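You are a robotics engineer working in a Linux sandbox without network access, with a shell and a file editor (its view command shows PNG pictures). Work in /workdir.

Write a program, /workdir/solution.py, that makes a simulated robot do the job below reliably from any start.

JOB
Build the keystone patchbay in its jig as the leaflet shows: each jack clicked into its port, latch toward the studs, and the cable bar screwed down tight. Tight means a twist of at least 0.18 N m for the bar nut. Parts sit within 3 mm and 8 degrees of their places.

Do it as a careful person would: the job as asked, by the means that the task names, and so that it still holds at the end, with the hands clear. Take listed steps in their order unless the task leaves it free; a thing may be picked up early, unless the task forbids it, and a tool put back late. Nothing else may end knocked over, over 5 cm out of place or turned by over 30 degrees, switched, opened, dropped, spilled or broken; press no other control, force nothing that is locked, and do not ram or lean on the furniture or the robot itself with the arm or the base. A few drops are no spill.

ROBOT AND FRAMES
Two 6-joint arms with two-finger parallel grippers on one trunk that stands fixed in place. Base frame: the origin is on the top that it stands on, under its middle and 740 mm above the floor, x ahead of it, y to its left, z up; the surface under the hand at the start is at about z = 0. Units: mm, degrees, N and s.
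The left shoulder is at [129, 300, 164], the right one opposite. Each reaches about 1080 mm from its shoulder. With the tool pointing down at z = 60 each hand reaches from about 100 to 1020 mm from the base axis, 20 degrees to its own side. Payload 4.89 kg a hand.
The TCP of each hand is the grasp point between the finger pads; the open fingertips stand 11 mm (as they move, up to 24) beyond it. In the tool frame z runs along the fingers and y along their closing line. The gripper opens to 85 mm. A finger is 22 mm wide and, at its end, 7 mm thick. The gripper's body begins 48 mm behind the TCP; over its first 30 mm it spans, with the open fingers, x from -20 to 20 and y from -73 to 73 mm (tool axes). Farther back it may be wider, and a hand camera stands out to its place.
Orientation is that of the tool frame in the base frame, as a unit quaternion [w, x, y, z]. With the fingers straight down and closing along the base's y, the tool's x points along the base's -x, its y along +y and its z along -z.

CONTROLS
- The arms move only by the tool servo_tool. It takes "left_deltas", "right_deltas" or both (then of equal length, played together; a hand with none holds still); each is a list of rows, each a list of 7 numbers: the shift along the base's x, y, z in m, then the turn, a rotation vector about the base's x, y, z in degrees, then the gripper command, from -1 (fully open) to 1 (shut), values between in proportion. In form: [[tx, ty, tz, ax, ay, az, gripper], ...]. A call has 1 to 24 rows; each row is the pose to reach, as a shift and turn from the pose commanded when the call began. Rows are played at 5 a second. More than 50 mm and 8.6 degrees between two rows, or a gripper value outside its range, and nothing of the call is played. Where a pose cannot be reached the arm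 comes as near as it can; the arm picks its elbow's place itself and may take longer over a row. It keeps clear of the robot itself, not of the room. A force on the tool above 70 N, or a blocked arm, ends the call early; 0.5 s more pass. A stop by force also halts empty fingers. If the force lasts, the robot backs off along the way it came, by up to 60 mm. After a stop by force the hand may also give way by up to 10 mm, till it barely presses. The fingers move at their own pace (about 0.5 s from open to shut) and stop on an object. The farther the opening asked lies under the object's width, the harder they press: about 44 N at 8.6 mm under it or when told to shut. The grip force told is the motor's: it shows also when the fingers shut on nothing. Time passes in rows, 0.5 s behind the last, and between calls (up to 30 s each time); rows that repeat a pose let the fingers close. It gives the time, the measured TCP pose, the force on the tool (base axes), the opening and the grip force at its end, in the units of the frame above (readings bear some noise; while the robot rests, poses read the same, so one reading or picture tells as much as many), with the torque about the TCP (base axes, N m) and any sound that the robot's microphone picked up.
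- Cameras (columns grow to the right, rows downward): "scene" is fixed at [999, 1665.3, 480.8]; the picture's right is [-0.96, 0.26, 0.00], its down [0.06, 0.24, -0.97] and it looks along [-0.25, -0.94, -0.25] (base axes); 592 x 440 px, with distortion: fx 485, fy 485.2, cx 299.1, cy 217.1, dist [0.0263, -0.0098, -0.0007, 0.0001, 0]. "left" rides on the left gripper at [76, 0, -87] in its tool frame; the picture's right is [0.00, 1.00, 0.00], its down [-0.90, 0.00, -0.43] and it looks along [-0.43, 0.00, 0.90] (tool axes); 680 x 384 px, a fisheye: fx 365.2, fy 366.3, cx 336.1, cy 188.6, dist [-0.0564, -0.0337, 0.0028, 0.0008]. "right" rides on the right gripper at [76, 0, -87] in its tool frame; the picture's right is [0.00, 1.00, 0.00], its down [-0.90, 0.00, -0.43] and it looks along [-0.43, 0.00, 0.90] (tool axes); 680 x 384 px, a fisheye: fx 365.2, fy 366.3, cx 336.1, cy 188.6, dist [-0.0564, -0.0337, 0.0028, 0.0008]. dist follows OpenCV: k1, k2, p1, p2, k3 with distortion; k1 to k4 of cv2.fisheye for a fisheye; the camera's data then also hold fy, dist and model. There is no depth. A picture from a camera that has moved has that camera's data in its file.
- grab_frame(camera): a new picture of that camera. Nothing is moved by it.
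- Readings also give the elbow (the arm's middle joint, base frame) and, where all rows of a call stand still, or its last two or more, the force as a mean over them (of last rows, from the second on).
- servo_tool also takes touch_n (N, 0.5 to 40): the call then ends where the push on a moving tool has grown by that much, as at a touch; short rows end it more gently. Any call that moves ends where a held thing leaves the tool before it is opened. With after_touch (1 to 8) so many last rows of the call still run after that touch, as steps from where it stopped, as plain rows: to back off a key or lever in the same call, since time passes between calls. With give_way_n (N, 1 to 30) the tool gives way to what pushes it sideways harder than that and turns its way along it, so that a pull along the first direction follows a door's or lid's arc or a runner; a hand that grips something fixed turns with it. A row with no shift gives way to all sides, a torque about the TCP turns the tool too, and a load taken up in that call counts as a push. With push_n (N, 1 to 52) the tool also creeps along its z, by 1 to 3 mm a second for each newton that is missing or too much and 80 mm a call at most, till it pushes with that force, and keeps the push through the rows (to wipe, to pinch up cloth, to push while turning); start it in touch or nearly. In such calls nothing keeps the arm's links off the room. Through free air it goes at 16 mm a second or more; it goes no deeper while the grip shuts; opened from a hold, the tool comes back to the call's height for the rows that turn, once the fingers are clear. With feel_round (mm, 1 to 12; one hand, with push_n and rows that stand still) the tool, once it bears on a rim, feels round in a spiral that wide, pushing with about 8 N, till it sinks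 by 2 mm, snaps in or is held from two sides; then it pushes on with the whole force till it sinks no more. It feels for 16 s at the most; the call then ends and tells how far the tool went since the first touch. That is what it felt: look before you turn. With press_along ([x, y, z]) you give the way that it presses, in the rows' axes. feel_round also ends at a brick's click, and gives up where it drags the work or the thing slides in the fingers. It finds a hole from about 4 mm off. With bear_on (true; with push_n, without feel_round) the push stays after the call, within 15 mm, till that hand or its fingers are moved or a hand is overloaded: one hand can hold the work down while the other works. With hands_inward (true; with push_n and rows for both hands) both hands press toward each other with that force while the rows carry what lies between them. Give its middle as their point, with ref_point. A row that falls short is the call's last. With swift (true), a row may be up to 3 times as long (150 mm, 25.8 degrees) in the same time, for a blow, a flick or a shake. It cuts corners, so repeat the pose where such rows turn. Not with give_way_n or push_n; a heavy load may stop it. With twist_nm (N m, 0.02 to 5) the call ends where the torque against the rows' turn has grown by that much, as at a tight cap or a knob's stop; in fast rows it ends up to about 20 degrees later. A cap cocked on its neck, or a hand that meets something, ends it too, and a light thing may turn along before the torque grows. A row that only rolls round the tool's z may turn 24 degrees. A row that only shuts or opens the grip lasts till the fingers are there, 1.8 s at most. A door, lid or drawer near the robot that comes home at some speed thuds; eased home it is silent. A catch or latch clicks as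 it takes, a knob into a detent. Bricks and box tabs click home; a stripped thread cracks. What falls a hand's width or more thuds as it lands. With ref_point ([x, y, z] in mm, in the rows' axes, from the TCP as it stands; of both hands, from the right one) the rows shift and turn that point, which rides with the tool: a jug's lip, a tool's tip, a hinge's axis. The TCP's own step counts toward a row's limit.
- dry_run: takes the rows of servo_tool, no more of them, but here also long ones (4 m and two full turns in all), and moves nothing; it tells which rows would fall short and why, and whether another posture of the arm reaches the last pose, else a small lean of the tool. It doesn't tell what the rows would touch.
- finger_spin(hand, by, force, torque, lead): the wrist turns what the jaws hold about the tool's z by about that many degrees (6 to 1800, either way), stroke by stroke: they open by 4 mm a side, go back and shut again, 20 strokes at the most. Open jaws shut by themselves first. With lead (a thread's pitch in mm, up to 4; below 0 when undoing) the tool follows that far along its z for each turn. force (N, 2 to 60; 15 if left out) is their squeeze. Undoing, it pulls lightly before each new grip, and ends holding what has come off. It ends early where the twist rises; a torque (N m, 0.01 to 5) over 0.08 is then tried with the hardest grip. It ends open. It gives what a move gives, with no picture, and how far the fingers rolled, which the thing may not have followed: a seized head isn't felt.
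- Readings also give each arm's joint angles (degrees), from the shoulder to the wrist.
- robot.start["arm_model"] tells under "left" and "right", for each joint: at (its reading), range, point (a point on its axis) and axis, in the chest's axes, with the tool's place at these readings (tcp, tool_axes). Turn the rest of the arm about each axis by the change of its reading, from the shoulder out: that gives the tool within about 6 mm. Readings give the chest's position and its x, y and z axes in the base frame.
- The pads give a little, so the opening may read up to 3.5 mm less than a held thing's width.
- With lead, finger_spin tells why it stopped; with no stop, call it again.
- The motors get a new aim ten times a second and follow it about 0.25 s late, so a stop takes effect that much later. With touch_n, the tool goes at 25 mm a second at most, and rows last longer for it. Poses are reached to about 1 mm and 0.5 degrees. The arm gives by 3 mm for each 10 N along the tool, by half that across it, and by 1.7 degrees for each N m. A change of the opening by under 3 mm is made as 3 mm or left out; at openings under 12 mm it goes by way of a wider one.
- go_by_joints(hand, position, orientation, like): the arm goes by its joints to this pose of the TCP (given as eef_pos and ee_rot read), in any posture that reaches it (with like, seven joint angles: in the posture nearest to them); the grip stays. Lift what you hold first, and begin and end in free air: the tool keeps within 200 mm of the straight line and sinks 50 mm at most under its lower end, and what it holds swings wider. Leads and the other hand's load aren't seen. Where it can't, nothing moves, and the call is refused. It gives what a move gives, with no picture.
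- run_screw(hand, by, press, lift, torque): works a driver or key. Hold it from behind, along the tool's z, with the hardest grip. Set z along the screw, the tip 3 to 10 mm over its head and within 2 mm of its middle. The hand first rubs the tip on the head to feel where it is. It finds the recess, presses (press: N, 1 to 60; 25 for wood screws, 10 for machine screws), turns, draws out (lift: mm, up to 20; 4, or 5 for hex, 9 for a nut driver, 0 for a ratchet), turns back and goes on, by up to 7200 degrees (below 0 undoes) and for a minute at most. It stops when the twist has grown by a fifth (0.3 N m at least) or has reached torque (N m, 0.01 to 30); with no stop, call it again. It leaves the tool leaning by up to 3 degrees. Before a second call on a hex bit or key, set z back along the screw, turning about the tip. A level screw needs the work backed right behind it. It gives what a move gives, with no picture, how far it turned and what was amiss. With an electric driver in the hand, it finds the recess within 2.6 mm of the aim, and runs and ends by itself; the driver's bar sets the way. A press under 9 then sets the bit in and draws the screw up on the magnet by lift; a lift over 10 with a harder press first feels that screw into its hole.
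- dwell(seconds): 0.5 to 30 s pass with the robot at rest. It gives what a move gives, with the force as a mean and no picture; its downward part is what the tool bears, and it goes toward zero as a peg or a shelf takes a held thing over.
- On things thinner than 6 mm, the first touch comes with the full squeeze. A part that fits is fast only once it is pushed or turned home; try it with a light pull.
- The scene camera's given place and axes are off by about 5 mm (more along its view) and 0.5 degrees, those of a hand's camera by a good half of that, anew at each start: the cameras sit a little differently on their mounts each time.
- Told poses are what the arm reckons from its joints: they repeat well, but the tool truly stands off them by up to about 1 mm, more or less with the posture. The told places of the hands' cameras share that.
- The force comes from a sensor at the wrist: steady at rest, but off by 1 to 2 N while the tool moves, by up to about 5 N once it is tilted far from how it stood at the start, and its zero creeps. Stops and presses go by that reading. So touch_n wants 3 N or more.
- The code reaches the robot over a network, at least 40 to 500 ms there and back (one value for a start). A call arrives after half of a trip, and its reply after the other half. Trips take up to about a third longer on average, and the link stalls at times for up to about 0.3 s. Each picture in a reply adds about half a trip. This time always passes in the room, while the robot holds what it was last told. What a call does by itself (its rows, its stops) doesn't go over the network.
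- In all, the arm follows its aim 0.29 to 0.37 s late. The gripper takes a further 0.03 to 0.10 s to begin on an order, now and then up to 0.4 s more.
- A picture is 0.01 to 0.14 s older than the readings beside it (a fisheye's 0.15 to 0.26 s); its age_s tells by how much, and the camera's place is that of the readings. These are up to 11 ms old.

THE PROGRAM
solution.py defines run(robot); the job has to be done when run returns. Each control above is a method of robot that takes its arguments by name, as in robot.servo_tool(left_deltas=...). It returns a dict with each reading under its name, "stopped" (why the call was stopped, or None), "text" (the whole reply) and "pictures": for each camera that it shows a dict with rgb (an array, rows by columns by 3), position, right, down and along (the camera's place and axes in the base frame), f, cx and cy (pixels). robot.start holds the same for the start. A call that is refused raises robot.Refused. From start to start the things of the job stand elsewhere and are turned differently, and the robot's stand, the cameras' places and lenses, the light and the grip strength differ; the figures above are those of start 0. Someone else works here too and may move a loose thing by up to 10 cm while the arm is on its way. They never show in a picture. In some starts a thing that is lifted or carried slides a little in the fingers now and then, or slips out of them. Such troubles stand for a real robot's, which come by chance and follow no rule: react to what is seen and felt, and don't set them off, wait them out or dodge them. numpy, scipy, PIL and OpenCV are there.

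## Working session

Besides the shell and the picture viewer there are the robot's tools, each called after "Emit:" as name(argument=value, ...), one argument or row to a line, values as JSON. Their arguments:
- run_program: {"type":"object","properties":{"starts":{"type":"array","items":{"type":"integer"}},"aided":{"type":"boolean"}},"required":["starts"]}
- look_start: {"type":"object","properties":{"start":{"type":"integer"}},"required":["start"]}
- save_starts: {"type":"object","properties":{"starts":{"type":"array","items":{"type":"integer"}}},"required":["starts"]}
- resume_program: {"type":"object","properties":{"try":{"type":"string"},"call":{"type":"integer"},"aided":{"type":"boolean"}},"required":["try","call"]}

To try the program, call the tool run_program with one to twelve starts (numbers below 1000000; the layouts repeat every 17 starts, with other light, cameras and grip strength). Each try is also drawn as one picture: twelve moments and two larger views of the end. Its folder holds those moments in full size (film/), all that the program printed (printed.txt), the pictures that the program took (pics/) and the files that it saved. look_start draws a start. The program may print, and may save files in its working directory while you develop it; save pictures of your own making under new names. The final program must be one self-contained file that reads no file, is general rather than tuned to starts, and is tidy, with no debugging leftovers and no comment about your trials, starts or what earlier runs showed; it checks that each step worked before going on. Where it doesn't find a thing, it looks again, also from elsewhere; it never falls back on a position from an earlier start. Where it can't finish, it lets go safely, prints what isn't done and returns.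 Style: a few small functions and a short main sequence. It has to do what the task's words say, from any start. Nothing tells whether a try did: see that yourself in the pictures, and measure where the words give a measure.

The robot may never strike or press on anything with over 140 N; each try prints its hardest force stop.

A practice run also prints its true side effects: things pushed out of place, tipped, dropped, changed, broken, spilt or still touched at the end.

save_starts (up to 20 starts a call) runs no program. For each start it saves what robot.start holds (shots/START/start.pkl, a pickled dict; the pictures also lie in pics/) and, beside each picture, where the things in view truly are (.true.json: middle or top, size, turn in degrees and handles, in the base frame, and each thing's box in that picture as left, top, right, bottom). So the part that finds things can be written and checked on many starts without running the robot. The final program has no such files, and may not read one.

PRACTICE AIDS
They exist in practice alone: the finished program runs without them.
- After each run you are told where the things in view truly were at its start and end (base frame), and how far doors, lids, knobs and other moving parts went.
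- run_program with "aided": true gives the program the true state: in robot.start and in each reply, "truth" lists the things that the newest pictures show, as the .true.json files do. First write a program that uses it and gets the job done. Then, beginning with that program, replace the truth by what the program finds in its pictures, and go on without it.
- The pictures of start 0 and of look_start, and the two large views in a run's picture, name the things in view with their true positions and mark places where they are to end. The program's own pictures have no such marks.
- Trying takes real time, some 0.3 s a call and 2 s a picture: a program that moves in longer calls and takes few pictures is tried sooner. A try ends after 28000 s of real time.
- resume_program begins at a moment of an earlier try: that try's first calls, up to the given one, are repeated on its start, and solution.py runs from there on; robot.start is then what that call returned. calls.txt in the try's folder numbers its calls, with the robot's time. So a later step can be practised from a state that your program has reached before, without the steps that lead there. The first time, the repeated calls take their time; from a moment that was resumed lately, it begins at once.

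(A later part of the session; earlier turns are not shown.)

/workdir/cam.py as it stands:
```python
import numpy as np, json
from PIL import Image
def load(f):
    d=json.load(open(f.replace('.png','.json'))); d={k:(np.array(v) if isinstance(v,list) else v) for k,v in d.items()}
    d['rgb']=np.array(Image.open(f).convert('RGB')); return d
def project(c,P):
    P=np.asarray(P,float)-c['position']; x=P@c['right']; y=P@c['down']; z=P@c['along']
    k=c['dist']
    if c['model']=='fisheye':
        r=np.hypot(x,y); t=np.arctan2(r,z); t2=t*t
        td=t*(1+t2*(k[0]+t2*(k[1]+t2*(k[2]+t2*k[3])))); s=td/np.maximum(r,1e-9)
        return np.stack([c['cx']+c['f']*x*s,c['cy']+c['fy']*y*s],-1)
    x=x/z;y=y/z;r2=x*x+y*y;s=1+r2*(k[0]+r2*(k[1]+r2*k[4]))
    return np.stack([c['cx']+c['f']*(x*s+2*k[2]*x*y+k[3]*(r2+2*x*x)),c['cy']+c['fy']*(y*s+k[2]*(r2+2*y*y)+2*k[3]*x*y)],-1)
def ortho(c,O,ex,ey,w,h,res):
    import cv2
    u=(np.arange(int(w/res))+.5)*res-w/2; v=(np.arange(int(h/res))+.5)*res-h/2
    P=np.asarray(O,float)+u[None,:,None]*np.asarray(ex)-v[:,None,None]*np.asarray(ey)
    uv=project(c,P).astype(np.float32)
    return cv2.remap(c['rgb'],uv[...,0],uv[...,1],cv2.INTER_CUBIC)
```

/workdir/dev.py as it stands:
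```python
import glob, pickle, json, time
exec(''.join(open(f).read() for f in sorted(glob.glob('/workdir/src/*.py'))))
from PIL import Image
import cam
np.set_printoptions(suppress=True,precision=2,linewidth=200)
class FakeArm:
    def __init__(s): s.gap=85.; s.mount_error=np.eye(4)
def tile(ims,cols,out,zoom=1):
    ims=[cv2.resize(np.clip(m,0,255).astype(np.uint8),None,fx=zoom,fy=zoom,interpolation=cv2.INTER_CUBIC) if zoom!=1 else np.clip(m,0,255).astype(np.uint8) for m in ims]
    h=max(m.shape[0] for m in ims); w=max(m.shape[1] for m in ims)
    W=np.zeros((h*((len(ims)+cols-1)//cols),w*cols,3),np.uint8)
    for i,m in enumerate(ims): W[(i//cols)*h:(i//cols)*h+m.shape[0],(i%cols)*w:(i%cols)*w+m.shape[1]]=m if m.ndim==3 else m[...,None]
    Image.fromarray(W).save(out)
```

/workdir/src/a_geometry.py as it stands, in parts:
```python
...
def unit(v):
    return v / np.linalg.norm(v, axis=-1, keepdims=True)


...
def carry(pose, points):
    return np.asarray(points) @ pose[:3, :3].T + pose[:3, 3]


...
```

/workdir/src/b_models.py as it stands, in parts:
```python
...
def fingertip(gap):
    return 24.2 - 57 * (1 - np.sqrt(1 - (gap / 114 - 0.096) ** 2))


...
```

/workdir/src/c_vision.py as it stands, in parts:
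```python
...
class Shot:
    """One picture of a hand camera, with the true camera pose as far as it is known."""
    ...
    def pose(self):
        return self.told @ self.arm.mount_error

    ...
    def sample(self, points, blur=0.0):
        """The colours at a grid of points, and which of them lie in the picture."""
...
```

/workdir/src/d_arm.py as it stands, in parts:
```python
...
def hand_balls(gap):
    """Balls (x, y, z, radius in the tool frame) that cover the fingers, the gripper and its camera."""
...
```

View /workdir/runs/006_start0/film.png

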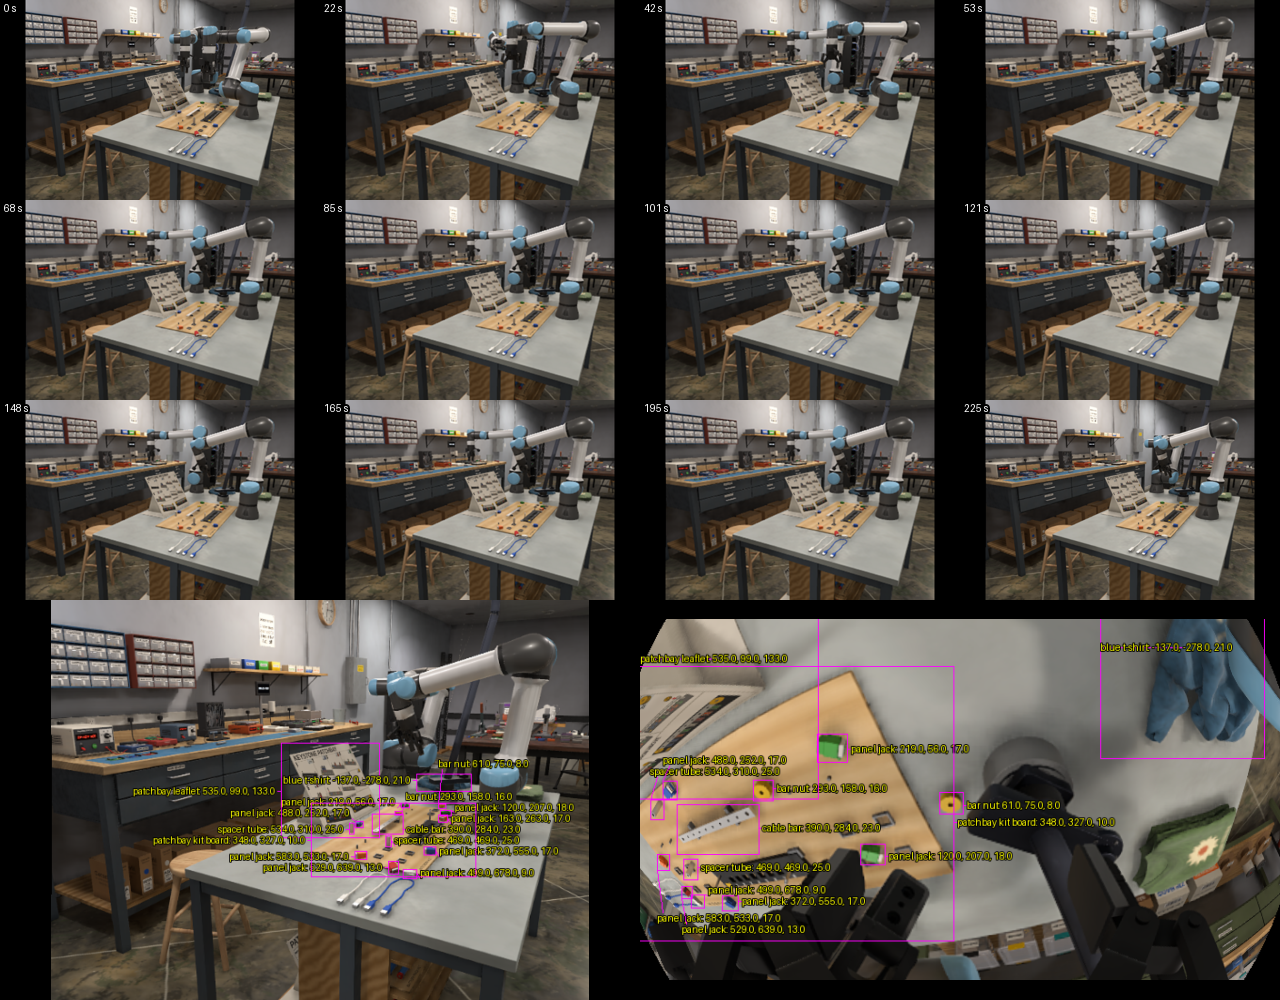

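```bash
cd /workdir && cat > t_h.py <<'E'
from dev import *
ims=[]
for k in ['h0','h1','h2','h3','h4','h5','p0','p1']:
    d=pickle.load(open(f'runs/006_start0/{k}.pkl','rb')); ims.append(d['lens']['rgb'])
tile(ims,2,'v/h.png')
D=pickle.load(open('runs/006_start0/dry.pkl','rb'))
import re
for d in D[:40]+D[170:200]:
    print(d['arm'],round(d['cl']),round(d['cp']),d['poses'][-1][:3,3].round(),d['text'][:230].replace('\n',' '))
E
python3 t_h.py; head -50 runs/006_start0/calls.txt
```

```text
left 30 38 [ 13. 284.  48.] left hand would fall short: row 9, 10, 11, 12, 13, 14, 15, 16, 17, 18, 19, 20, 21, 22 (row 9: joint 6 at its end (1 is at the shoulder); short by 10.0 mm and 127.0 degrees; no clear posture reaches the last pose from here; it does
left 19 74 [193. 264.  55.] left hand would fall short: row 10, 11, 12, 13, 14, 15, 16, 17, 18, 19, 20, 21, 22 (row 10: joint 6 at its end (1 is at the shoulder); short by 13.0 mm and 153.0 degrees; no clear posture reaches the last pose from here; it does w
left -2 17 [73. 34. 40.] left hand would fall short: row 10, 11, 12, 13, 14, 15, 16, 17, 18, 19, 20, 21, 22 (row 10: joint 6 at its end (1 is at the shoulder); short by 4.0 mm and 115.0 degrees; no clear posture reaches the last pose from here; it does wi
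left 17 74 [ 47. 262.  32.] every row is in reach
left 12 28 [191. 347.  59.] left hand would fall short: row 8, 9, 10, 11, 12, 13, 14, 15, 16, 17, 18, 19, 20, 21, 22 (row 8: joint 6 at its end (1 is at the shoulder); short by 18.0 mm and 169.0 degrees; no clear posture reaches the last pose from here; it d
left 31 49 [ 81. 103.  57.] left hand would fall short: row 9, 10, 11, 12, 13, 14, 15, 16, 17, 18, 19, 20, 21, 22 (row 9: joint 6 at its end (1 is at the shoulder); short by 6.0 mm and 134.0 degrees; another posture of the arm reaches the last pose)
left 26 35 [151. 275.  42.] left hand would fall short: row 22 (row 22: the arm would meet the robot's body; short by 9.0 mm and 0.0 degrees; no clear posture reaches the last pose from here; it does with the tool turned by [8.0, 9.0, 9.0] degrees about the 
left 33 63 [175. 470.  30.] left hand would fall short: row 12 (row 12: joint 6 at its end (1 is at the shoulder); short by 21.0 mm and 213.0 degrees; another posture of the arm reaches the last pose)
left -2 21 [61. 60. 41.] left hand would fall short: row 21, 22 (row 21: the arm would meet the robot's body; short by 10.0 mm and 0.0 degrees; no clear posture reaches the last pose from here; it does with the tool turned by [-26.0, 7.0, 13.0] degrees ab
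left 8 55 [ 12. 266.  28.] every row is in reach
left 26 54 [289. 421.  57.] left hand would fall short: row 10, 11, 12, 13, 14, 15, 16, 17, 18, 19, 20, 21, 22 (row 10: joint 6 at its end (1 is at the shoulder); short by 20.0 mm and 176.0 degrees; no clear posture reaches the last pose from here; it does w
left -1 20 [ 79. -24.  27.] every row is in reach
left 18 56 [198. 335.  47.] left hand would fall short: row 21, 22 (row 21: the arm would meet the robot's body; short by 6.0 mm and 0.0 degrees; no clear posture reaches the last pose from here; it does with the tool turned by [0.0, 14.0, 5.0] degrees about
left -2 28 [ 69. 214.  40.] left hand would fall short: row 15, 16, 17, 18, 19, 20, 21, 22 (row 15: the arm would meet the robot's body; short by 9.0 mm and 0.0 degrees; no clear posture reaches the last pose from here; it does with the tool turned by [14.0,
left -18 17 [49. 88. 32.] left hand would fall short: row 20, 21, 22 (row 20: the arm would meet the robot's body; short by 10.0 mm and 0.0 degrees; no clear posture reaches the last pose from here)
left -23 19 [112. 245.  39.] left hand would fall short: row 12, 13, 14, 15, 16, 17, 18, 19, 20, 21, 22 (row 12: the arm would meet the robot's body; short by 12.0 mm and 270.0 degrees; no clear posture reaches the last pose from here; it does with the tool t
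left 33 64 [ -6. 205.  31.] every row is in reach
left 6 39 [93. 18. 51.] left hand would fall short: row 22 (row 22: the arm would meet the robot's body; short by 5.0 mm and 0.0 degrees; no clear posture reaches the last pose from here; it does with the tool turned by [-6.0, 8.0, 11.0] degrees about th
left 34 58 [240. 466.  51.] every row is in reach
left -14 37 [157. 348.  44.] left hand would fall short: row 19, 20, 21, 22 (row 19: the arm would meet the robot's body; short by 7.0 mm and 0.0 degrees; no clear posture reaches the last pose from here; it does with the tool turned by [17.0, 21.0, -13.0] de
left 7 41 [103.  46.  55.] every row is in reach
left 30 52 [207. 208.  42.] left hand would fall short: row 22 (row 22: the arm would meet the robot's body; short by 4.0 mm and 0.0 degrees; no clear posture reaches the last pose from here; it does with the tool turned by [6.0, 13.0, -4.0] degrees about th
left 25 59 [210. 384.  33.] left hand would fall short: row 22 (row 22: the arm would meet the robot's body; short by 9.0 mm and 0.0 degrees; no clear posture reaches the last pose from here; it does with the tool turned by [-8.0, 11.0, 6.0] degrees about th
left 0 25 [77. 31. 28.] left hand would fall short: row 10, 11, 12, 13, 14, 15, 16, 17, 18, 19, 20, 21, 22 (row 10: joint 6 at its end (1 is at the shoulder); short by 5.0 mm and 124.0 degrees; another posture of the arm reaches the last pose)
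left 15 30 [257. 533.  42.] left hand would fall short: row 21, 22 (row 21: the arm would meet the robot's body; short by 11.0 mm and 0.0 degrees; no clear posture reaches the last pose from here; it does with the tool turned by [-4.0, 14.0, 1.0] degrees abo
left 5 59 [204. 397.  30.] every row is in reach
left -5 19 [69. 90. 47.] every row is in reach
left 32 53 [ 70. 258.  28.] left hand would fall short: row 8, 9, 10, 11, 12, 13, 14, 15, 16, 17, 18, 19, 20, 21, 22 (row 8: joint 6 at its end (1 is at the shoulder); short by 10.0 mm and 128.0 degrees; no clear posture reaches the last pose from here; it d
left 33 44 [ 25. 202.  30.] left hand would fall short: row 9, 10, 11, 12, 13, 14, 15, 16, 17, 18, 19, 20, 21, 22 (row 9: joint 6 at its end (1 is at the shoulder); short by 10.0 mm and 113.0 degrees; another posture of the arm reaches the last pose)
left -2 32 [114. -23.  47.] left hand would fall short: row 9, 10, 11, 12, 13, 14, 15, 16, 17, 18, 19, 20, 21, 22 (row 9: joint 6 at its end (1 is at the shoulder); short by 3.0 mm and 112.0 degrees; another posture of the arm reaches the last pose)
left 28 31 [172. 475.  57.] left hand would fall short: row 6, 7, 8, 9, 10, 11, 12, 13, 14, 15, 16, 17, 18, 19, 20, 21, 22 (row 6: joint 6 at its end (1 is at the shoulder); short by 32.0 mm and 172.0 degrees; no clear posture reaches the last pose from here
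left 8 20 [132. 289.  32.] left hand would fall short: row 7, 8, 9, 10, 11, 12, 13, 14, 15, 16, 17, 18, 19, 20, 21, 22 (row 7: joint 6 at its end (1 is at the shoulder); short by 13.0 mm and 151.0 degrees; no clear posture reaches the last pose from here; i
left 18 56 [105.  22.  59.] every row is in reach
left 17 59 [165. 460.  58.] left hand would fall short: row 20, 21, 22 (row 20: the arm would meet the robot's body; short by 3.0 mm and 0.0 degrees; no clear posture reaches the last pose from here; it does with the tool turned by [-19.0, 2.0, 23.0] degrees
left -21 34 [ 51. 314.  43.] left hand would fall short: row 12, 13, 14, 15, 16, 17, 18, 19, 20, 21, 22 (row 12: the arm would meet the robot's body; short by 7.0 mm and 2.0 degrees; no clear posture reaches the last pose from here)
left 30 45 [ 17. 128.  55.] every row is in reach
left 29 67 [128. 308.  26.] every row is in reach
left -5 52 [196. 433.  47.] left hand would fall short: row 12, 22 (row 12: joint 6 at its end (1 is at the shoulder); short by 18.0 mm and 210.0 degrees; no clear posture reaches the last pose from here; it does with the tool turned by [-10.0, 10.0, 4.0] de
left 33 38 [  4. 149.  44.] every row is in reach
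left -12 34 [118. 327.  55.] left hand would fall short: row 12, 13, 14, 15, 16, 17, 18, 19, 20, 21, 22 (row 12: the arm would meet the robot's body; short by 4.0 mm and 2.0 degrees; no clear posture reaches the last pose from here; it does with the tool turn
right 27 30 [187. 273.  56.] every row is in reach
right 2 38 [241. 402.  34.] right hand would fall short: row 18, 19, 20, 21 (row 18: the arm would meet the other arm; short by 11.0 mm and 0.0 degrees; no clear posture reaches the last pose from here)
right 3 32 [89. 44. 52.] right hand would fall short: row 21, 22 (row 21: the arm would meet the robot's body; short by 6.0 mm and 0.0 degrees; no clear posture reaches the last pose from here)
right 17 29 [230. 333.  34.] right hand would fall short: row 11, 12, 13, 14, 15, 16, 17, 18, 19, 20, 21, 22 (row 11: the arm would meet the other arm; short by 71.0 mm and 5.0 degrees; no clear posture reaches the last pose from here; it does with the tool t
right 6 19 [191. 350.  53.] right hand would fall short: row 11, 12, 13, 14, 15, 16, 17, 18, 19, 20, 21, 22 (row 11: the arm would meet the other arm; short by 42.0 mm and 3.0 degrees; no clear posture reaches the last pose from here; it does with the tool t
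right 23 52 [111.   1.  27.] every row is in reach
right 4 18 [218. 383.  35.] right hand would fall short: row 12, 13, 14, 15, 16, 17, 18, 19, 20, 21, 22 (row 12: the arm would meet the other arm; short by 38.0 mm and 3.0 degrees; no clear posture reaches the last pose from here)
right 15 18 [190. 261.  32.] right hand would fall short: row 17, 18, 19, 20, 21, 22 (row 17: the arm would meet the other arm; short by 5.0 mm and 0.0 degrees; no clear posture reaches the last pose from here; it does with the tool turned by [-10.0, 6.0, 9.0
right 27 28 [ 75. 113.  60.] right hand would fall short: row 11, 12, 13, 14, 15, 16, 17, 18, 19, 20, 21 (row 11: the arm would meet the other arm; short by 22.0 mm and 2.0 degrees; no clear posture reaches the last pose from here; it does with the tool turne
right -1 15 [227. 372.  57.] right hand would fall short: row 10, 11, 12, 13, 14, 15, 16, 17, 18, 19, 20, 21 (row 10: the arm would meet the other arm; short by 41.0 mm and 4.0 degrees; no clear posture reaches the last pose from here; it does with the tool t
right 8 18 [281. 406.  34.] right hand would fall short: row 16, 17, 18, 19, 20, 21, 22 (row 16: the arm would meet the other arm; short by 5.0 mm and 0.0 degrees; no clear posture reaches the last pose from here)
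right 20 30 [107.  18.  29.] right hand would fall short: row 12, 13, 14, 15, 16, 17, 18, 19, 20, 21, 22 (row 12: the arm would meet the other arm; short by 52.0 mm and 4.0 degrees; no clear posture reaches the last pose from here; it does with the tool turne
right -8 43 [267. 405.  37.] right hand would fall short: row 18, 19, 20, 21 (row 18: the arm would meet the other arm; short by 10.0 mm and 0.0 degrees; no clear posture reaches the last pose from here)
right 12 26 [214. 363.  26.] right hand would fall short: row 19, 20, 21, 22 (row 19: the arm would meet the other arm; short by 11.0 mm and 0.0 degrees; no clear posture reaches the last pose from here)
right 9 17 [ 45. 137.  55.] right hand would fall short: row 11, 12, 13, 14, 15, 16, 17, 18, 19, 20, 21, 22 (row 11: the arm would meet the other arm; short by 83.0 mm and 8.0 degrees; no clear posture reaches the last pose from here; it does with the tool t
right 34 58 [207. 328.  56.] right hand would fall short: row 12, 13 (row 12: the arm would meet the other arm; short by 102.0 mm and 9.0 degrees; another posture of the arm reaches the last pose)
right 9 18 [134. 318.  52.] right hand would fall short: row 10, 11, 12, 13, 14, 15, 16, 17, 18, 19, 20, 21, 22 (row 10: the arm would meet the other arm; short by 32.0 mm and 2.0 degrees; no clear posture reaches the last pose from here; it does with the to
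right 31 48 [132.  43.  56.] every row is in reach
right -1 33 [267. 407.  29.] right hand would fall short: row 14, 15, 16, 17, 18, 19, 20, 21 (row 14: the arm would meet the other arm; short by 4.0 mm and 0.0 degrees; no clear posture reaches the last pose from here)
right 35 37 [ 52. 263.  40.] right hand would fall short: row 10, 11, 12, 13, 14, 15, 16, 17, 18, 19, 20, 21 (row 10: the arm would meet the other arm; short by 44.0 mm and 3.0 degrees; no clear posture reaches the last pose from here; it does with the tool t
right 24 36 [105. -32.  39.] every row is in reach
right 3 22 [294. 359.  55.] right hand would fall short: row 18, 19, 20, 21, 22 (row 18: the arm would meet the other arm; short by 8.0 mm and 0.0 degrees; no clear posture reaches the last pose from here; it does with the tool turned by [10.0, -5.0, -10.0] 
right 20 38 [167. 321.  35.] right hand would fall short: row 10, 11, 12, 13, 14, 15, 16, 17, 18, 19, 20, 21, 22 (row 10: the arm would meet the other arm; short by 4.0 mm and 0.0 degrees; no clear posture reaches the last pose from here; it does with the too
right -4 30 [118.  23.  55.] every row is in reach
right 9 25 [173. 345.  38.] right hand would fall short: row 11, 12, 13, 14, 15, 16, 17, 18, 19, 20, 21, 22 (row 11: the arm would meet the other arm; short by 33.0 mm and 2.0 degrees; no clear posture reaches the last pose from here; it does with the tool t
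right 29 61 [285. 313.  28.] every row is in reach
right 6 37 [94. 18. 25.] right hand would fall short: row 21, 22 (row 21: the arm would meet the robot's body; short by 6.0 mm and 0.0 degrees; no clear posture reaches the last pose from here; it does with the tool turned by [-6.0, 7.0, 12.0] degrees abo
right 10 20 [221. 390.  47.] right hand would fall short: row 21, 22 (row 21: the arm would meet the other arm; short by 5.0 mm and 0.0 degrees; no clear posture reaches the last pose from here)
right -17 16 [307. 384.  30.] right hand would fall short: row 15, 16, 17, 18, 19, 20, 21, 22 (row 15: the arm would meet the other arm; short by 10.0 mm and 0.0 degrees; no clear posture reaches the last pose from here)
right 1 49 [88. -7. 54.] every row is in reach
1 1.7 s servo_tool
2 1.7 s dry_run
3 6.6 s servo_tool
4 6.7 s dry_run
5 8.9 s servo_tool
6 9.0 s dry_run
7 10.2 s servo_tool
8 10.3 s dry_run
9 13.6 s servo_tool
10 13.7 s dry_run
11 18.1 s servo_tool
12 18.2 s grab_frame
13 18.3 s dry_run
14 22.1 s servo_tool
15 22.1 s grab_frame
16 22.2 s dry_run
17 23.5 s servo_tool
18 23.5 s grab_frame
19 23.7 s dry_run
20 25.0 s servo_tool
21 25.1 s grab_frame
22 25.1 s dry_run
23 28.8 s servo_tool
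24 28.9 s grab_frame
25 29.0 s dry_run
26 32.7 s servo_tool
27 32.7 s grab_frame
28 32.9 s dry_run
29 37.3 s servo_tool
30 37.4 s dry_run
31 40.6 s servo_tool
32 42.3 s servo_tool
33 42.4 s dry_run
34 45.0 s servo_tool
35 45.1 s grab_frame
36 45.2 s dry_run
37 47.7 s servo_tool
38 47.8 s grab_frame
39 47.9 s dry_run
40 48.0 s dry_run
41 48.1 s dry_run
42 48.2 s dry_run
43 48.3 s dry_run
44 48.4 s dry_run
45 48.4 s dry_run
46 48.7 s dry_run
47 48.8 s dry_run
48 48.9 s dry_run
49 48.9 s dry_run
50 49.0 s dry_run
```

View /workdir/v/h.png

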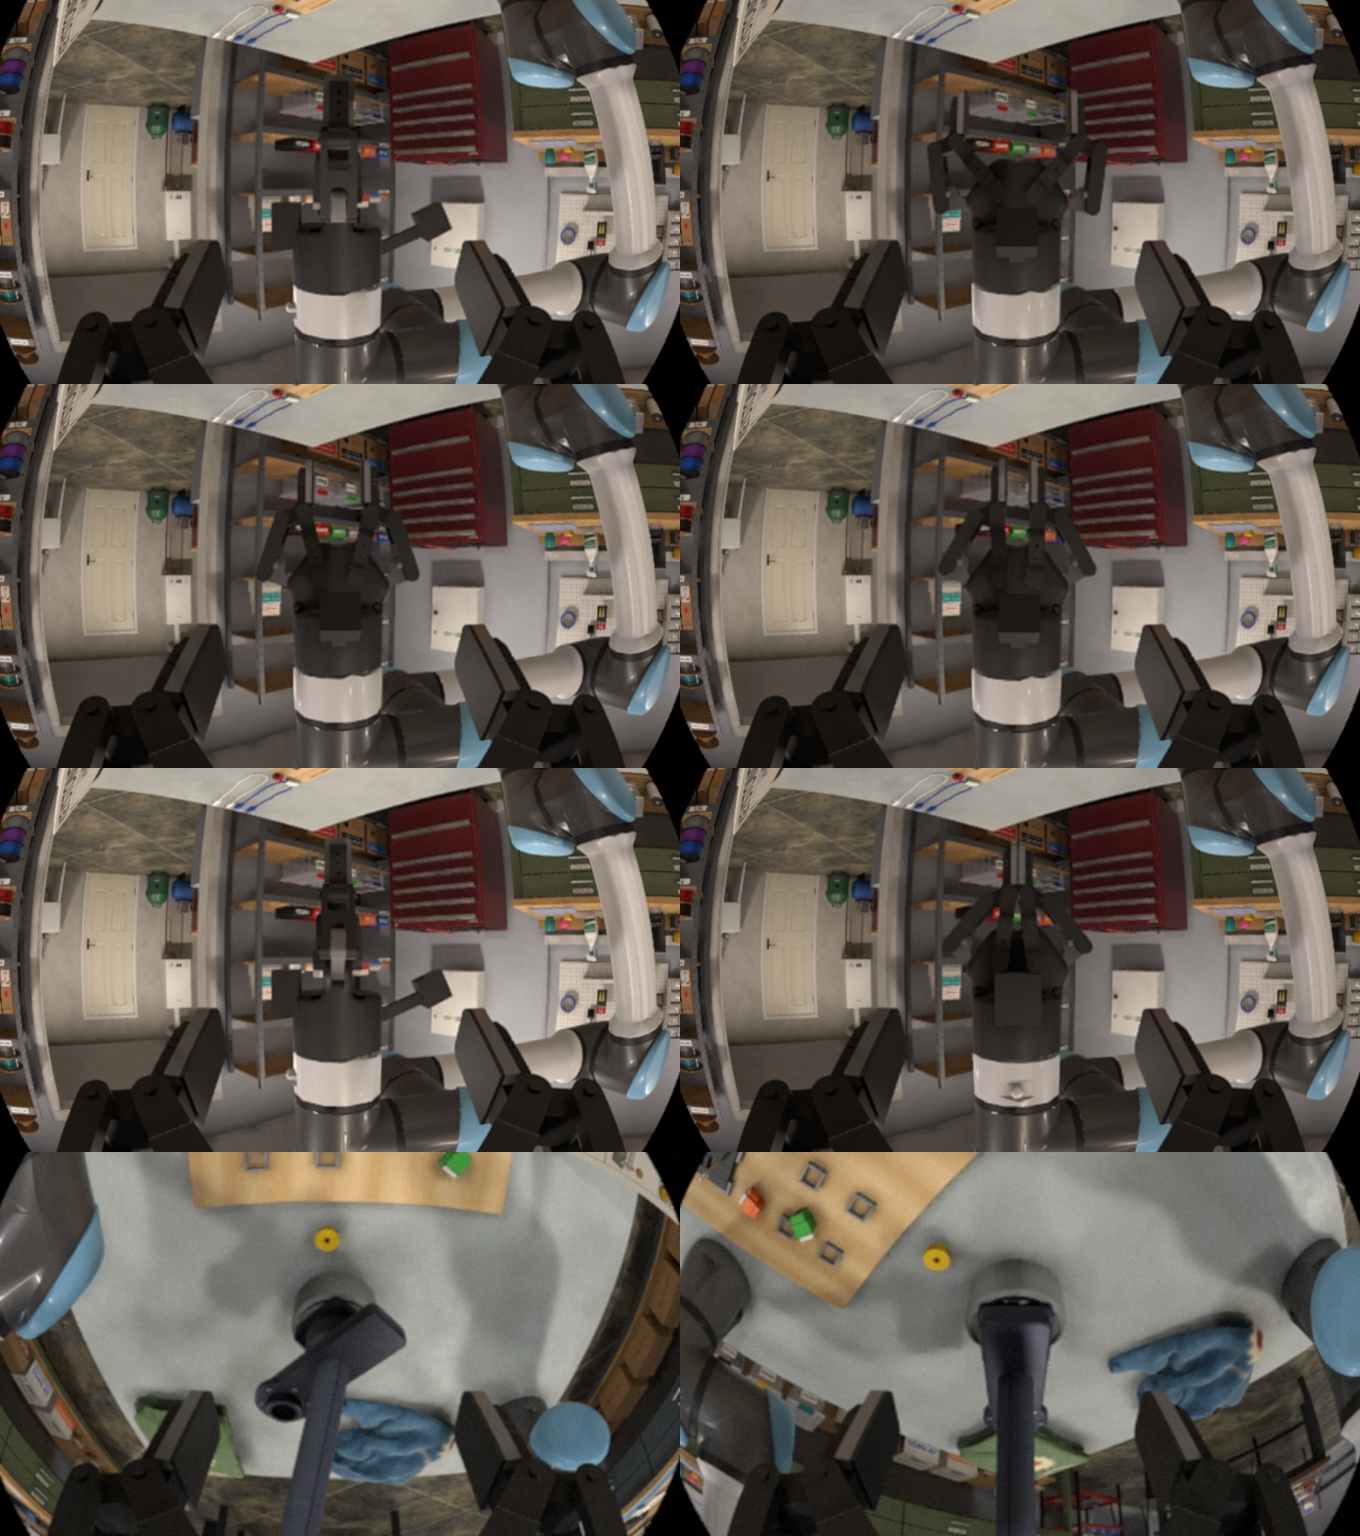

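```bash
cd /workdir && cat > t_h.py <<'E'
from dev import *
ims=[]
for k in range(6):
    d=pickle.load(open(f'runs/006_start0/h{k}.pkl','rb')); pose,gap=pickle.load(open(f'runs/006_start0/hp{k}.pkl','rb'))
    s=Shot(d['lens'],FakeArm())
    # orthographic slice through the hand axis
    eye=s.pose[:3,3]; z=pose[:3,2]; n=eye-pose[:3,3]; n-=z*(n@z); n=unit(n); u=np.cross(z,n)
    S=2.5
    a,b=np.meshgrid(np.arange(-120,120,1/S),np.arange(-200,40,1/S))
    im,_=s.sample(pose[:3,3]+a[...,None]*u+b[...,None]*z)
    im=(np.clip(im/120,0,1)**0.6*255).astype(np.uint8).copy()
    for x,y,zz,r in hand_balls(gap):
        p=carry(pose,[x,y,zz]); t=((pose[:3,3]-eye)@n)/((p-eye)@n); q=eye+(p-eye)*t-pose[:3,3]
        cv2.circle(im,(int((q@u+120)*S),int((q@z+200)*S)),int(r*t*S),(0,255,0),1)
    for zz in range(-200,40,20): cv2.putText(im,str(zz),(0,int((zz+200)*S)),0,0.4,(255,255,0))
    ims.append(im); print(k,gap,fingertip(gap))
tile(ims,3,'v/h.png')
E
python3 t_h.py
```

```text
0 85.2 10.449411741664182
1 85.2 10.449411741664182
2 40.0 22.31748557399911
3 18.0 24.090712915202598
4 18.0 24.090712915202598
5 0.0 23.93673603583484
```

View /workdir/v/h.png

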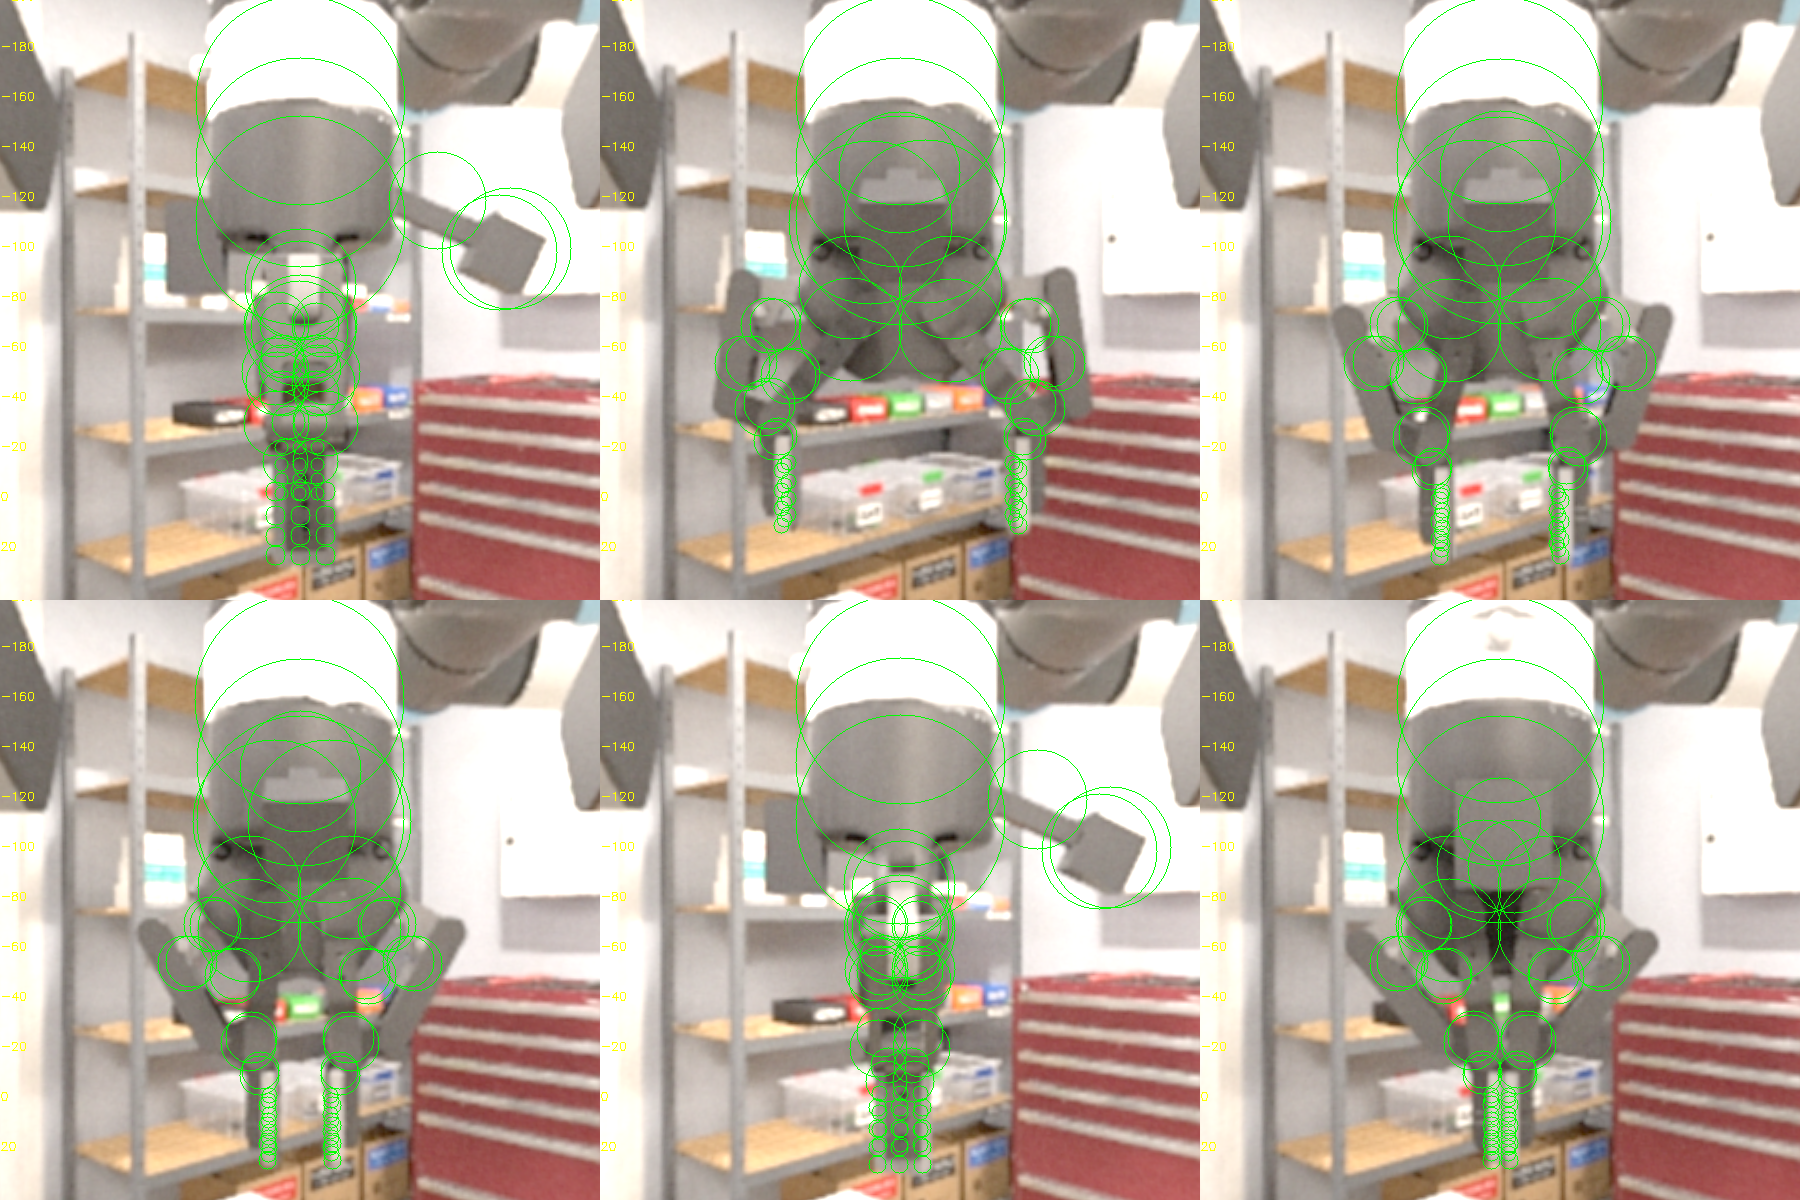

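```bash
cd /workdir && ls shots/0 shots/0/pics; python3 - <<'E'
import json,glob
for f in glob.glob('/workdir/shots/0/**/*left*.true.json',recursive=True):
    t=json.load(open(f))
    for x in (t if isinstance(t,list) else t.get('things',t)): print(x)
E
cat t_cal.py; cat layouts.txt | head -120
```

```text
shots/0:
pics
start.pkl

shots/0/pics:
000_left.json
000_left.png
000_left.true.json
000_right.json
000_right.png
000_right.true.json
000_scene.json
000_scene.png
000_scene.true.json
{'name': 'spacer tube', 'centre': [469.0, 469.0, 25.0], 'size': [14.0, 14.0, 34.0], 'yaw': -79.0, 'tilt': 0, 'foot_top_z': [8.0, 42.0], 'box': [344, 171, 359, 197]}
{'name': 'spacer tube', 'centre': [534.0, 310.0, 25.0], 'size': [14.0, 14.0, 34.0], 'yaw': -91.0, 'tilt': 0, 'foot_top_z': [8.0, 42.0], 'box': [205, 221, 224, 246]}
{'name': 'cable bar', 'centre': [390.0, 284.0, 23.0], 'size': [240.0, 18.0, 5.0], 'yaw': -135.0, 'tilt': 0, 'foot_top_z': [20.0, 25.0], 'box': [91, 17, 270, 193]}
{'name': 'panel jack', 'centre': [372.0, 555.0, 17.0], 'size': [17.0, 25.0, 32.0], 'yaw': -169.0, 'tilt': 90, 'foot_top_z': [8.0, 25.0], 'box': [420, 75, 457, 112]}
{'name': 'panel jack', 'centre': [488.0, 252.0, 17.0], 'size': [17.0, 25.0, 32.0], 'yaw': 98.0, 'tilt': 90, 'foot_top_z': [8.0, 25.0], 'box': [152, 181, 181, 211]}
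{'name': 'panel jack', 'centre': [583.0, 533.0, 17.0], 'size': [17.0, 25.0, 32.0], 'yaw': -146.0, 'tilt': 90, 'foot_top_z': [8.0, 25.0], 'box': [388, 251, 414, 279]}
{'name': 'panel jack', 'centre': [219.0, 56.0, 17.0], 'size': [17.0, 25.0, 32.0], 'yaw': 55.0, 'tilt': 90, 'foot_top_z': [8.0, 25.0], 'box': [28, -6, 58, 34]}
{'name': 'panel jack', 'centre': [499.0, 678.0, 9.0], 'size': [17.0, 25.0, 32.0], 'yaw': 4.0, 'tilt': 90, 'foot_top_z': [0.0, 17.0], 'box': [504, 184, 530, 214]}
{'name': 'panel jack', 'centre': [529.0, 639.0, 13.0], 'size': [17.0, 25.0, 32.0], 'yaw': 45.0, 'tilt': 109, 'foot_top_z': [-3.0, 29.0], 'box': [475, 211, 503, 235]}
{'name': 'panel jack', 'centre': [163.0, 263.0, 17.0], 'size': [17.0, 25.0, 32.0], 'yaw': -110.0, 'tilt': 90, 'foot_top_z': [8.0, 25.0], 'box': [139, -97, 186, -57]}
{'name': 'panel jack', 'centre': [120.0, 207.0, 18.0], 'size': [17.0, 25.0, 32.0], 'yaw': -83.0, 'tilt': 90, 'foot_top_z': [8.0, 27.0], 'box': [118, -87, 136, -73]}
{'name': 'bar nut', 'centre': [293.0, 158.0, 16.0], 'size': [26.0, 26.0, 15.0], 'yaw': -115.0, 'tilt': 0, 'foot_top_z': [8.0, 23.0], 'box': [74, 31, 99, 60]}
{'name': 'bar nut', 'centre': [61.0, 75.0, 8.0], 'size': [26.0, 26.0, 15.0], 'yaw': -117.0, 'tilt': 0, 'foot_top_z': [0.0, 15.0]}
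{'name': 'patchbay leaflet', 'centre': [535.0, 99.0, 133.0], 'size': [420.0, 193.0, 265.0], 'yaw': -136.0, 'tilt': 0, 'foot_top_z': [0.0, 265.0], 'box': [-22, 37, 262, 485]}
{'name': 'keystone panel', 'centre': [298.0, 376.0, 35.0], 'size': [254.0, 54.0, 54.0], 'yaw': -135.0, 'tilt': 0, 'foot_top_z': [8.0, 62.0], 'box': [126, -83, 370, 132]}
{'name': 'patchbay kit board', 'centre': [348.0, 327.0, 10.0], 'size': [680.0, 340.0, 20.0], 'yaw': -135.0, 'tilt': 0, 'foot_top_z': [0.0, 20.0], 'box': [1, -138, 518, 313]}
from dev import *
A=FakeArm()
shots=[Shot(cam.load(f'runs/002_start0/pics/{n}_left.png'),A) for n in ('034','037','041','044','048')]+[Shot(pickle.load(open(f'runs/003_start0/v{i}.pkl','rb'))['pictures']['left'],A) for i in (24,29)]
D=dict(hx=127,hy=27,pw=7.7,p0=-13.6,p1=3.6,lx0=-122,lx1=-104,ly0=-23.5,ly1=-11.5,jz=15,ji=.3,jo=5.3,jx=109,jy=14,sy=14,sr=2.5,top=16)
def panel(d):
    g=type('o',(),d); ports=-84+24*np.arange(8); t=g.top
    xs=np.r_[-g.hx,np.c_[ports-g.pw,ports+g.pw].ravel(),g.hx]
    s=[box(-g.hx,g.hx,-g.hy,g.p0,8,t),box(-g.hx,g.hx,g.p1,g.hy,8,t)]+[box(a,b,g.p0,g.p1,8,t) for a,b in xs.reshape(-1,2)]
    s+=[box(g.lx0,g.lx1,g.ly0,g.ly1,t-1,t+.2)]+[drum(g.sr,t,62,x=x,y=g.sy,sides=6) for x in (-108,108)]
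    for sx in (-1,1):
        for sy in (-1,1):
            for a,b,c,e in ((g.jx,g.hx+g.ji,g.hy+g.ji,g.hy+g.jo),(g.hx+g.ji,g.hx+g.jo,g.jy,g.hy+g.jo)):
                s.append(box(*sorted([sx*a,sx*b]),*sorted([sy*c,sy*e]),8,g.jz))
    return s
P=shift(298.2,376.2,0)@turn(Z,-135)
A.mount_error=shift(-.7,2.4,0)
def patches(scale):
    out=[]
    for s in shots:
        for x in (-95,0,95):
            p=Patch(s,carry(P,[x,0,16]),(95,90),scale,[([box(-300,300,-100,200,0,8)],P)],P[:3,0])
            if p.inside.mean()>.4 and p.range<330: out.append((s,p))
    return out
def adj(s):
    R=s.pose[:3,:3]; lever=P[:3,3]-s.pose[:3,3]
    J=np.zeros((6,12)); J[:,:6]=np.eye(6); J[:3,6:9]=-R; J[3:,9:]=-R; J[:3,9:]=np.radians(np.cross(lever,R.T)).T
    return J
keys=[k for k in D if k not in ('hx',)]
for it in range(12):
    t0=time.time(); ps=patches(1 if it<3 else 2); S=panel(D); H=np.zeros((12,12)); g=np.zeros(12); tot=0
    for s,p in ps:
        m,h,b=p.compare(S,P); J=adj(s); H+=J.T@h@J; g+=J.T@b; tot+=m
    e=step_between(np.eye(4),A.mount_error)
    pr=np.r_[0,0,1e6,1e7,1e7,0,[.1]*3,[30]*3]
    d=np.linalg.solve(H+np.diag(pr),g-pr*np.r_[np.zeros(6),e]); P=nudged(P,d[:6]); A.mount_error=A.mount_error@nudged(np.eye(4),d[6:])
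    print(it,len(ps),round(tot),P[:3,3],heading(P[:3,0]),step_between(np.eye(4),A.mount_error),round(time.time()-t0,1))
    if it in (5,7,9):
        ps=patches(2)
        def res(d): 
            S=panel(d); return np.concatenate([((p.rgb-p.shade(p.draw(S,P)[1]))*p.inside[...,None]).ravel() for s,p in ps[::2]])
        r=res(D); w=1/(1+(r/20)**2); J=np.array([(res(dict(D,**{k:D[k]+.3}))-res(dict(D,**{k:D[k]-.3})))/.6 for k in keys if k!='top'])
        d=-np.linalg.solve((J*w)@J.T+1e3*np.eye(len(J)),(J*w)@r)
        for k,v in zip(keys,d): D[k]=round(float(D[k]+1.3*v),2)
        print(D)
ps=patches(2); S=panel(D)
tile([m for s,p in ps for m in (p.rgb,128+2*(p.rgb-p.shade(p.draw(S,P)[1])))],10,'v/a.png')
== start 0 [385.7, 452.4, 280.2] [383.7, 59.0, 281.6] [ 999.  1665.3  480.8]
   bar nut            [61.0, 75.0, 8.0] loc [381. -25.] yaw -117.0 rel 18.0 tilt 0 [26.0, 26.0, 15.0]
   bar nut            [293.0, 158.0, 16.0] loc [158.  81.] yaw -115.0 rel 20.0 tilt 0 [26.0, 26.0, 15.0]
   cable bar          [390.0, 284.0, 23.0] loc [ 1. 60.] yaw -135.0 rel 0.0 tilt 0 [240.0, 18.0, 5.0]
   keystone panel     [298.0, 376.0, 35.0] loc [  1. -70.] yaw -135.0 rel 0.0 tilt 0 [254.0, 54.0, 54.0]
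   panel jack         [120.0, 207.0, 18.0] loc [246. -76.] yaw -83.0 rel 52.0 tilt 90 
   panel jack         [163.0, 263.0, 17.0] loc [176. -86.] yaw -110.0 rel 25.0 tilt 90 
   panel jack         [219.0, 56.0, 17.0] loc [283. 100.] yaw 55.0 rel -170.0 tilt 90 
   panel jack         [372.0, 555.0, 17.0] loc [-178. -144.] yaw -169.0 rel -34.0 tilt 90 
   panel jack         [488.0, 252.0, 17.0] loc [-46. 152.] yaw 98.0 rel -127.0 tilt 90 
   panel jack         [499.0, 678.0, 9.0] loc [-355. -141.] yaw 4.0 rel 139.0 tilt 90 
   panel jack         [529.0, 639.0, 13.0] loc [-349.  -93.] yaw 45.0 rel -180.0 tilt 109 
   panel jack         [583.0, 533.0, 17.0] loc [-312.   21.] yaw -146.0 rel -11.0 tilt 90 
   patchbay kit board [348.0, 327.0, 10.0] loc [0. 0.] yaw -135.0 rel 0.0 tilt 0 [680.0, 340.0, 20.0]
   patchbay leaflet   [535.0, 99.0, 133.0] loc [ 29. 293.] yaw -136.0 rel -1.0 tilt 0 [420.0, 193.0, 265.0]
   spacer tube        [469.0, 469.0, 25.0] loc [-186.  -15.] yaw -79.0 rel 56.0 tilt 0 [14.0, 14.0, 34.0]
   spacer tube        [534.0, 310.0, 25.0] loc [-120.  144.] yaw -91.0 rel 44.0 tilt 0 [14.0, 14.0, 34.0]
== start 1 [421.4, 496.3, 320.0] [474.4, 22.7, 289.7] [1101.6 1978.   750.4]
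   bar nut            [223.0, 210.0, 16.0] loc [171.  -6.] yaw 148.0 rel -77.0 tilt 0 [26.0, 26.0, 15.0]
   bar nut            [366.0, 148.0, 16.0] loc [114. 139.] yaw 156.0 rel -69.0 tilt 0 [26.0, 26.0, 15.0]
   cable bar          [390.0, 284.0, 23.0] loc [ 1. 60.] yaw -135.0 rel 0.0 tilt 0 [240.0, 18.0, 5.0]
   keystone panel     [298.0, 376.0, 35.0] loc [  1. -70.] yaw -135.0 rel 0.0 tilt 0 [254.0, 54.0, 54.0]
   panel jack         [37.0, 90.0, 9.0] loc [387. -52.] yaw 56.0 rel -169.0 tilt 90 
   panel jack         [103.0, 272.0, 17.0] loc [ 212. -134.] yaw -12.0 rel 123.0 tilt 90 
   panel jack         [170.0, 102.0, 17.0] loc [285.  33.] yaw -10.0 rel 125.0 tilt 90 
   panel jack         [226.0, 45.0, 17.0] loc [286. 113.] yaw -169.0 rel -34.0 tilt 90 
   panel jack         [397.0, 522.0, 17.0] loc [-173. -103.] yaw 61.0 rel -164.0 tilt 90 
   panel jack         [456.0, 505.0, 17.0] loc [-202.  -49.] yaw 54.0 rel -171.0 tilt 90 
   panel jack         [485.0, 465.0, 17.0] loc [-194.   -1.] yaw 92.0 rel -133.0 tilt 90 
   panel jack         [619.0, 479.0, 17.0] loc [-299.   84.] yaw 107.0 rel -118.0 tilt 90 
   patchbay kit board [348.0, 327.0, 10.0] loc [0. 0.] yaw -135.0 rel 0.0 tilt 0 [680.0, 340.0, 20.0]
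   patchbay leaflet   [539.0, 112.0, 133.0] loc [ 17. 287.] yaw -135.0 rel 0.0 tilt 0 [420.0, 193.0, 265.0]
   spacer tube        [544.0, 359.0, 25.0] loc [-161.  116.] yaw -26.0 rel 109.0 tilt 0 [14.0, 14.0, 34.0]
   spacer tube        [630.0, 632.0, 17.0] loc [-415.  -16.] yaw -116.0 rel 19.0 tilt 0 [14.0, 14.0, 34.0]
== start 2 [145.6, 790.1, 324.7] [468.9, 74.5, 264.4] [-724.1 -224.4  505.1]
   bar nut            [235.0, 402.0, 16.0] loc [  27. -133.] yaw 130.0 rel -95.0 tilt 0 [26.0, 26.0, 15.0]
   bar nut            [432.0, 418.0, 16.0] loc [-124.   -5.] yaw 132.0 rel -93.0 tilt 0 [26.0, 26.0, 15.0]
   cable bar          [390.0, 284.0, 23.0] loc [ 1. 60.] yaw -135.0 rel 0.0 tilt 0 [240.0, 18.0, 5.0]
   keystone panel     [298.0, 376.0, 35.0] loc [  1. -70.] yaw -135.0 rel 0.0 tilt 0 [254.0, 54.0, 54.0]
   panel jack         [87.0, 95.0, 13.0] loc [349. -21.] yaw -135.0 rel 0.0 tilt 108 
   panel jack         [173.0, 228.0, 17.0] loc [194. -54.] yaw -108.0 rel 27.0 tilt 90 
   panel jack         [246.0, 82.0, 17.0] loc [245. 101.] yaw -21.0 rel 114.0 tilt 90 
   panel jack         [461.0, 468.0, 17.0] loc [-180.  -20.] yaw 69.0 rel -156.0 tilt 90 
   panel jack         [465.0, 225.0, 17.0] loc [-11. 155.] yaw 156.0 rel -69.0 tilt 90 
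   panel jack         [471.0, 533.0, 17.0] loc [-233.  -59.] yaw -152.0 rel -17.0 tilt 90 
   panel jack         [524.0, 627.0, 17.0] loc [-337.  -88.] yaw 49.0 rel -176.0 tilt 90 
   panel jack         [544.0, 351.0, 17.0] loc [-156.  122.] yaw -107.0 rel 28.0 tilt 90 
   patchbay kit board [348.0, 327.0, 10.0] loc [0. 0.] yaw -135.0 rel 0.0 tilt 0 [680.0, 340.0, 20.0]
   patchbay leaflet   [550.0, 113.0, 133.0] loc [  8. 294.] yaw -136.0 rel -1.0 tilt 0 [420.0, 193.0, 265.0]
   spacer tube        [522.0, 520.0, 25.0] loc [-260.  -13.] yaw 176.0 rel -49.0 tilt 0 [14.0, 14.0, 34.0]
   spacer tube        [530.0, 471.0, 25.0] loc [-231.   27.] yaw 16.0 rel 151.0 tilt 0 [14.0, 14.0, 34.0]
== start 3 [513.6, 572.7, 268.8] [474.3, 17.8, 326.5] [ 686.5 1640.3  461.7]
```

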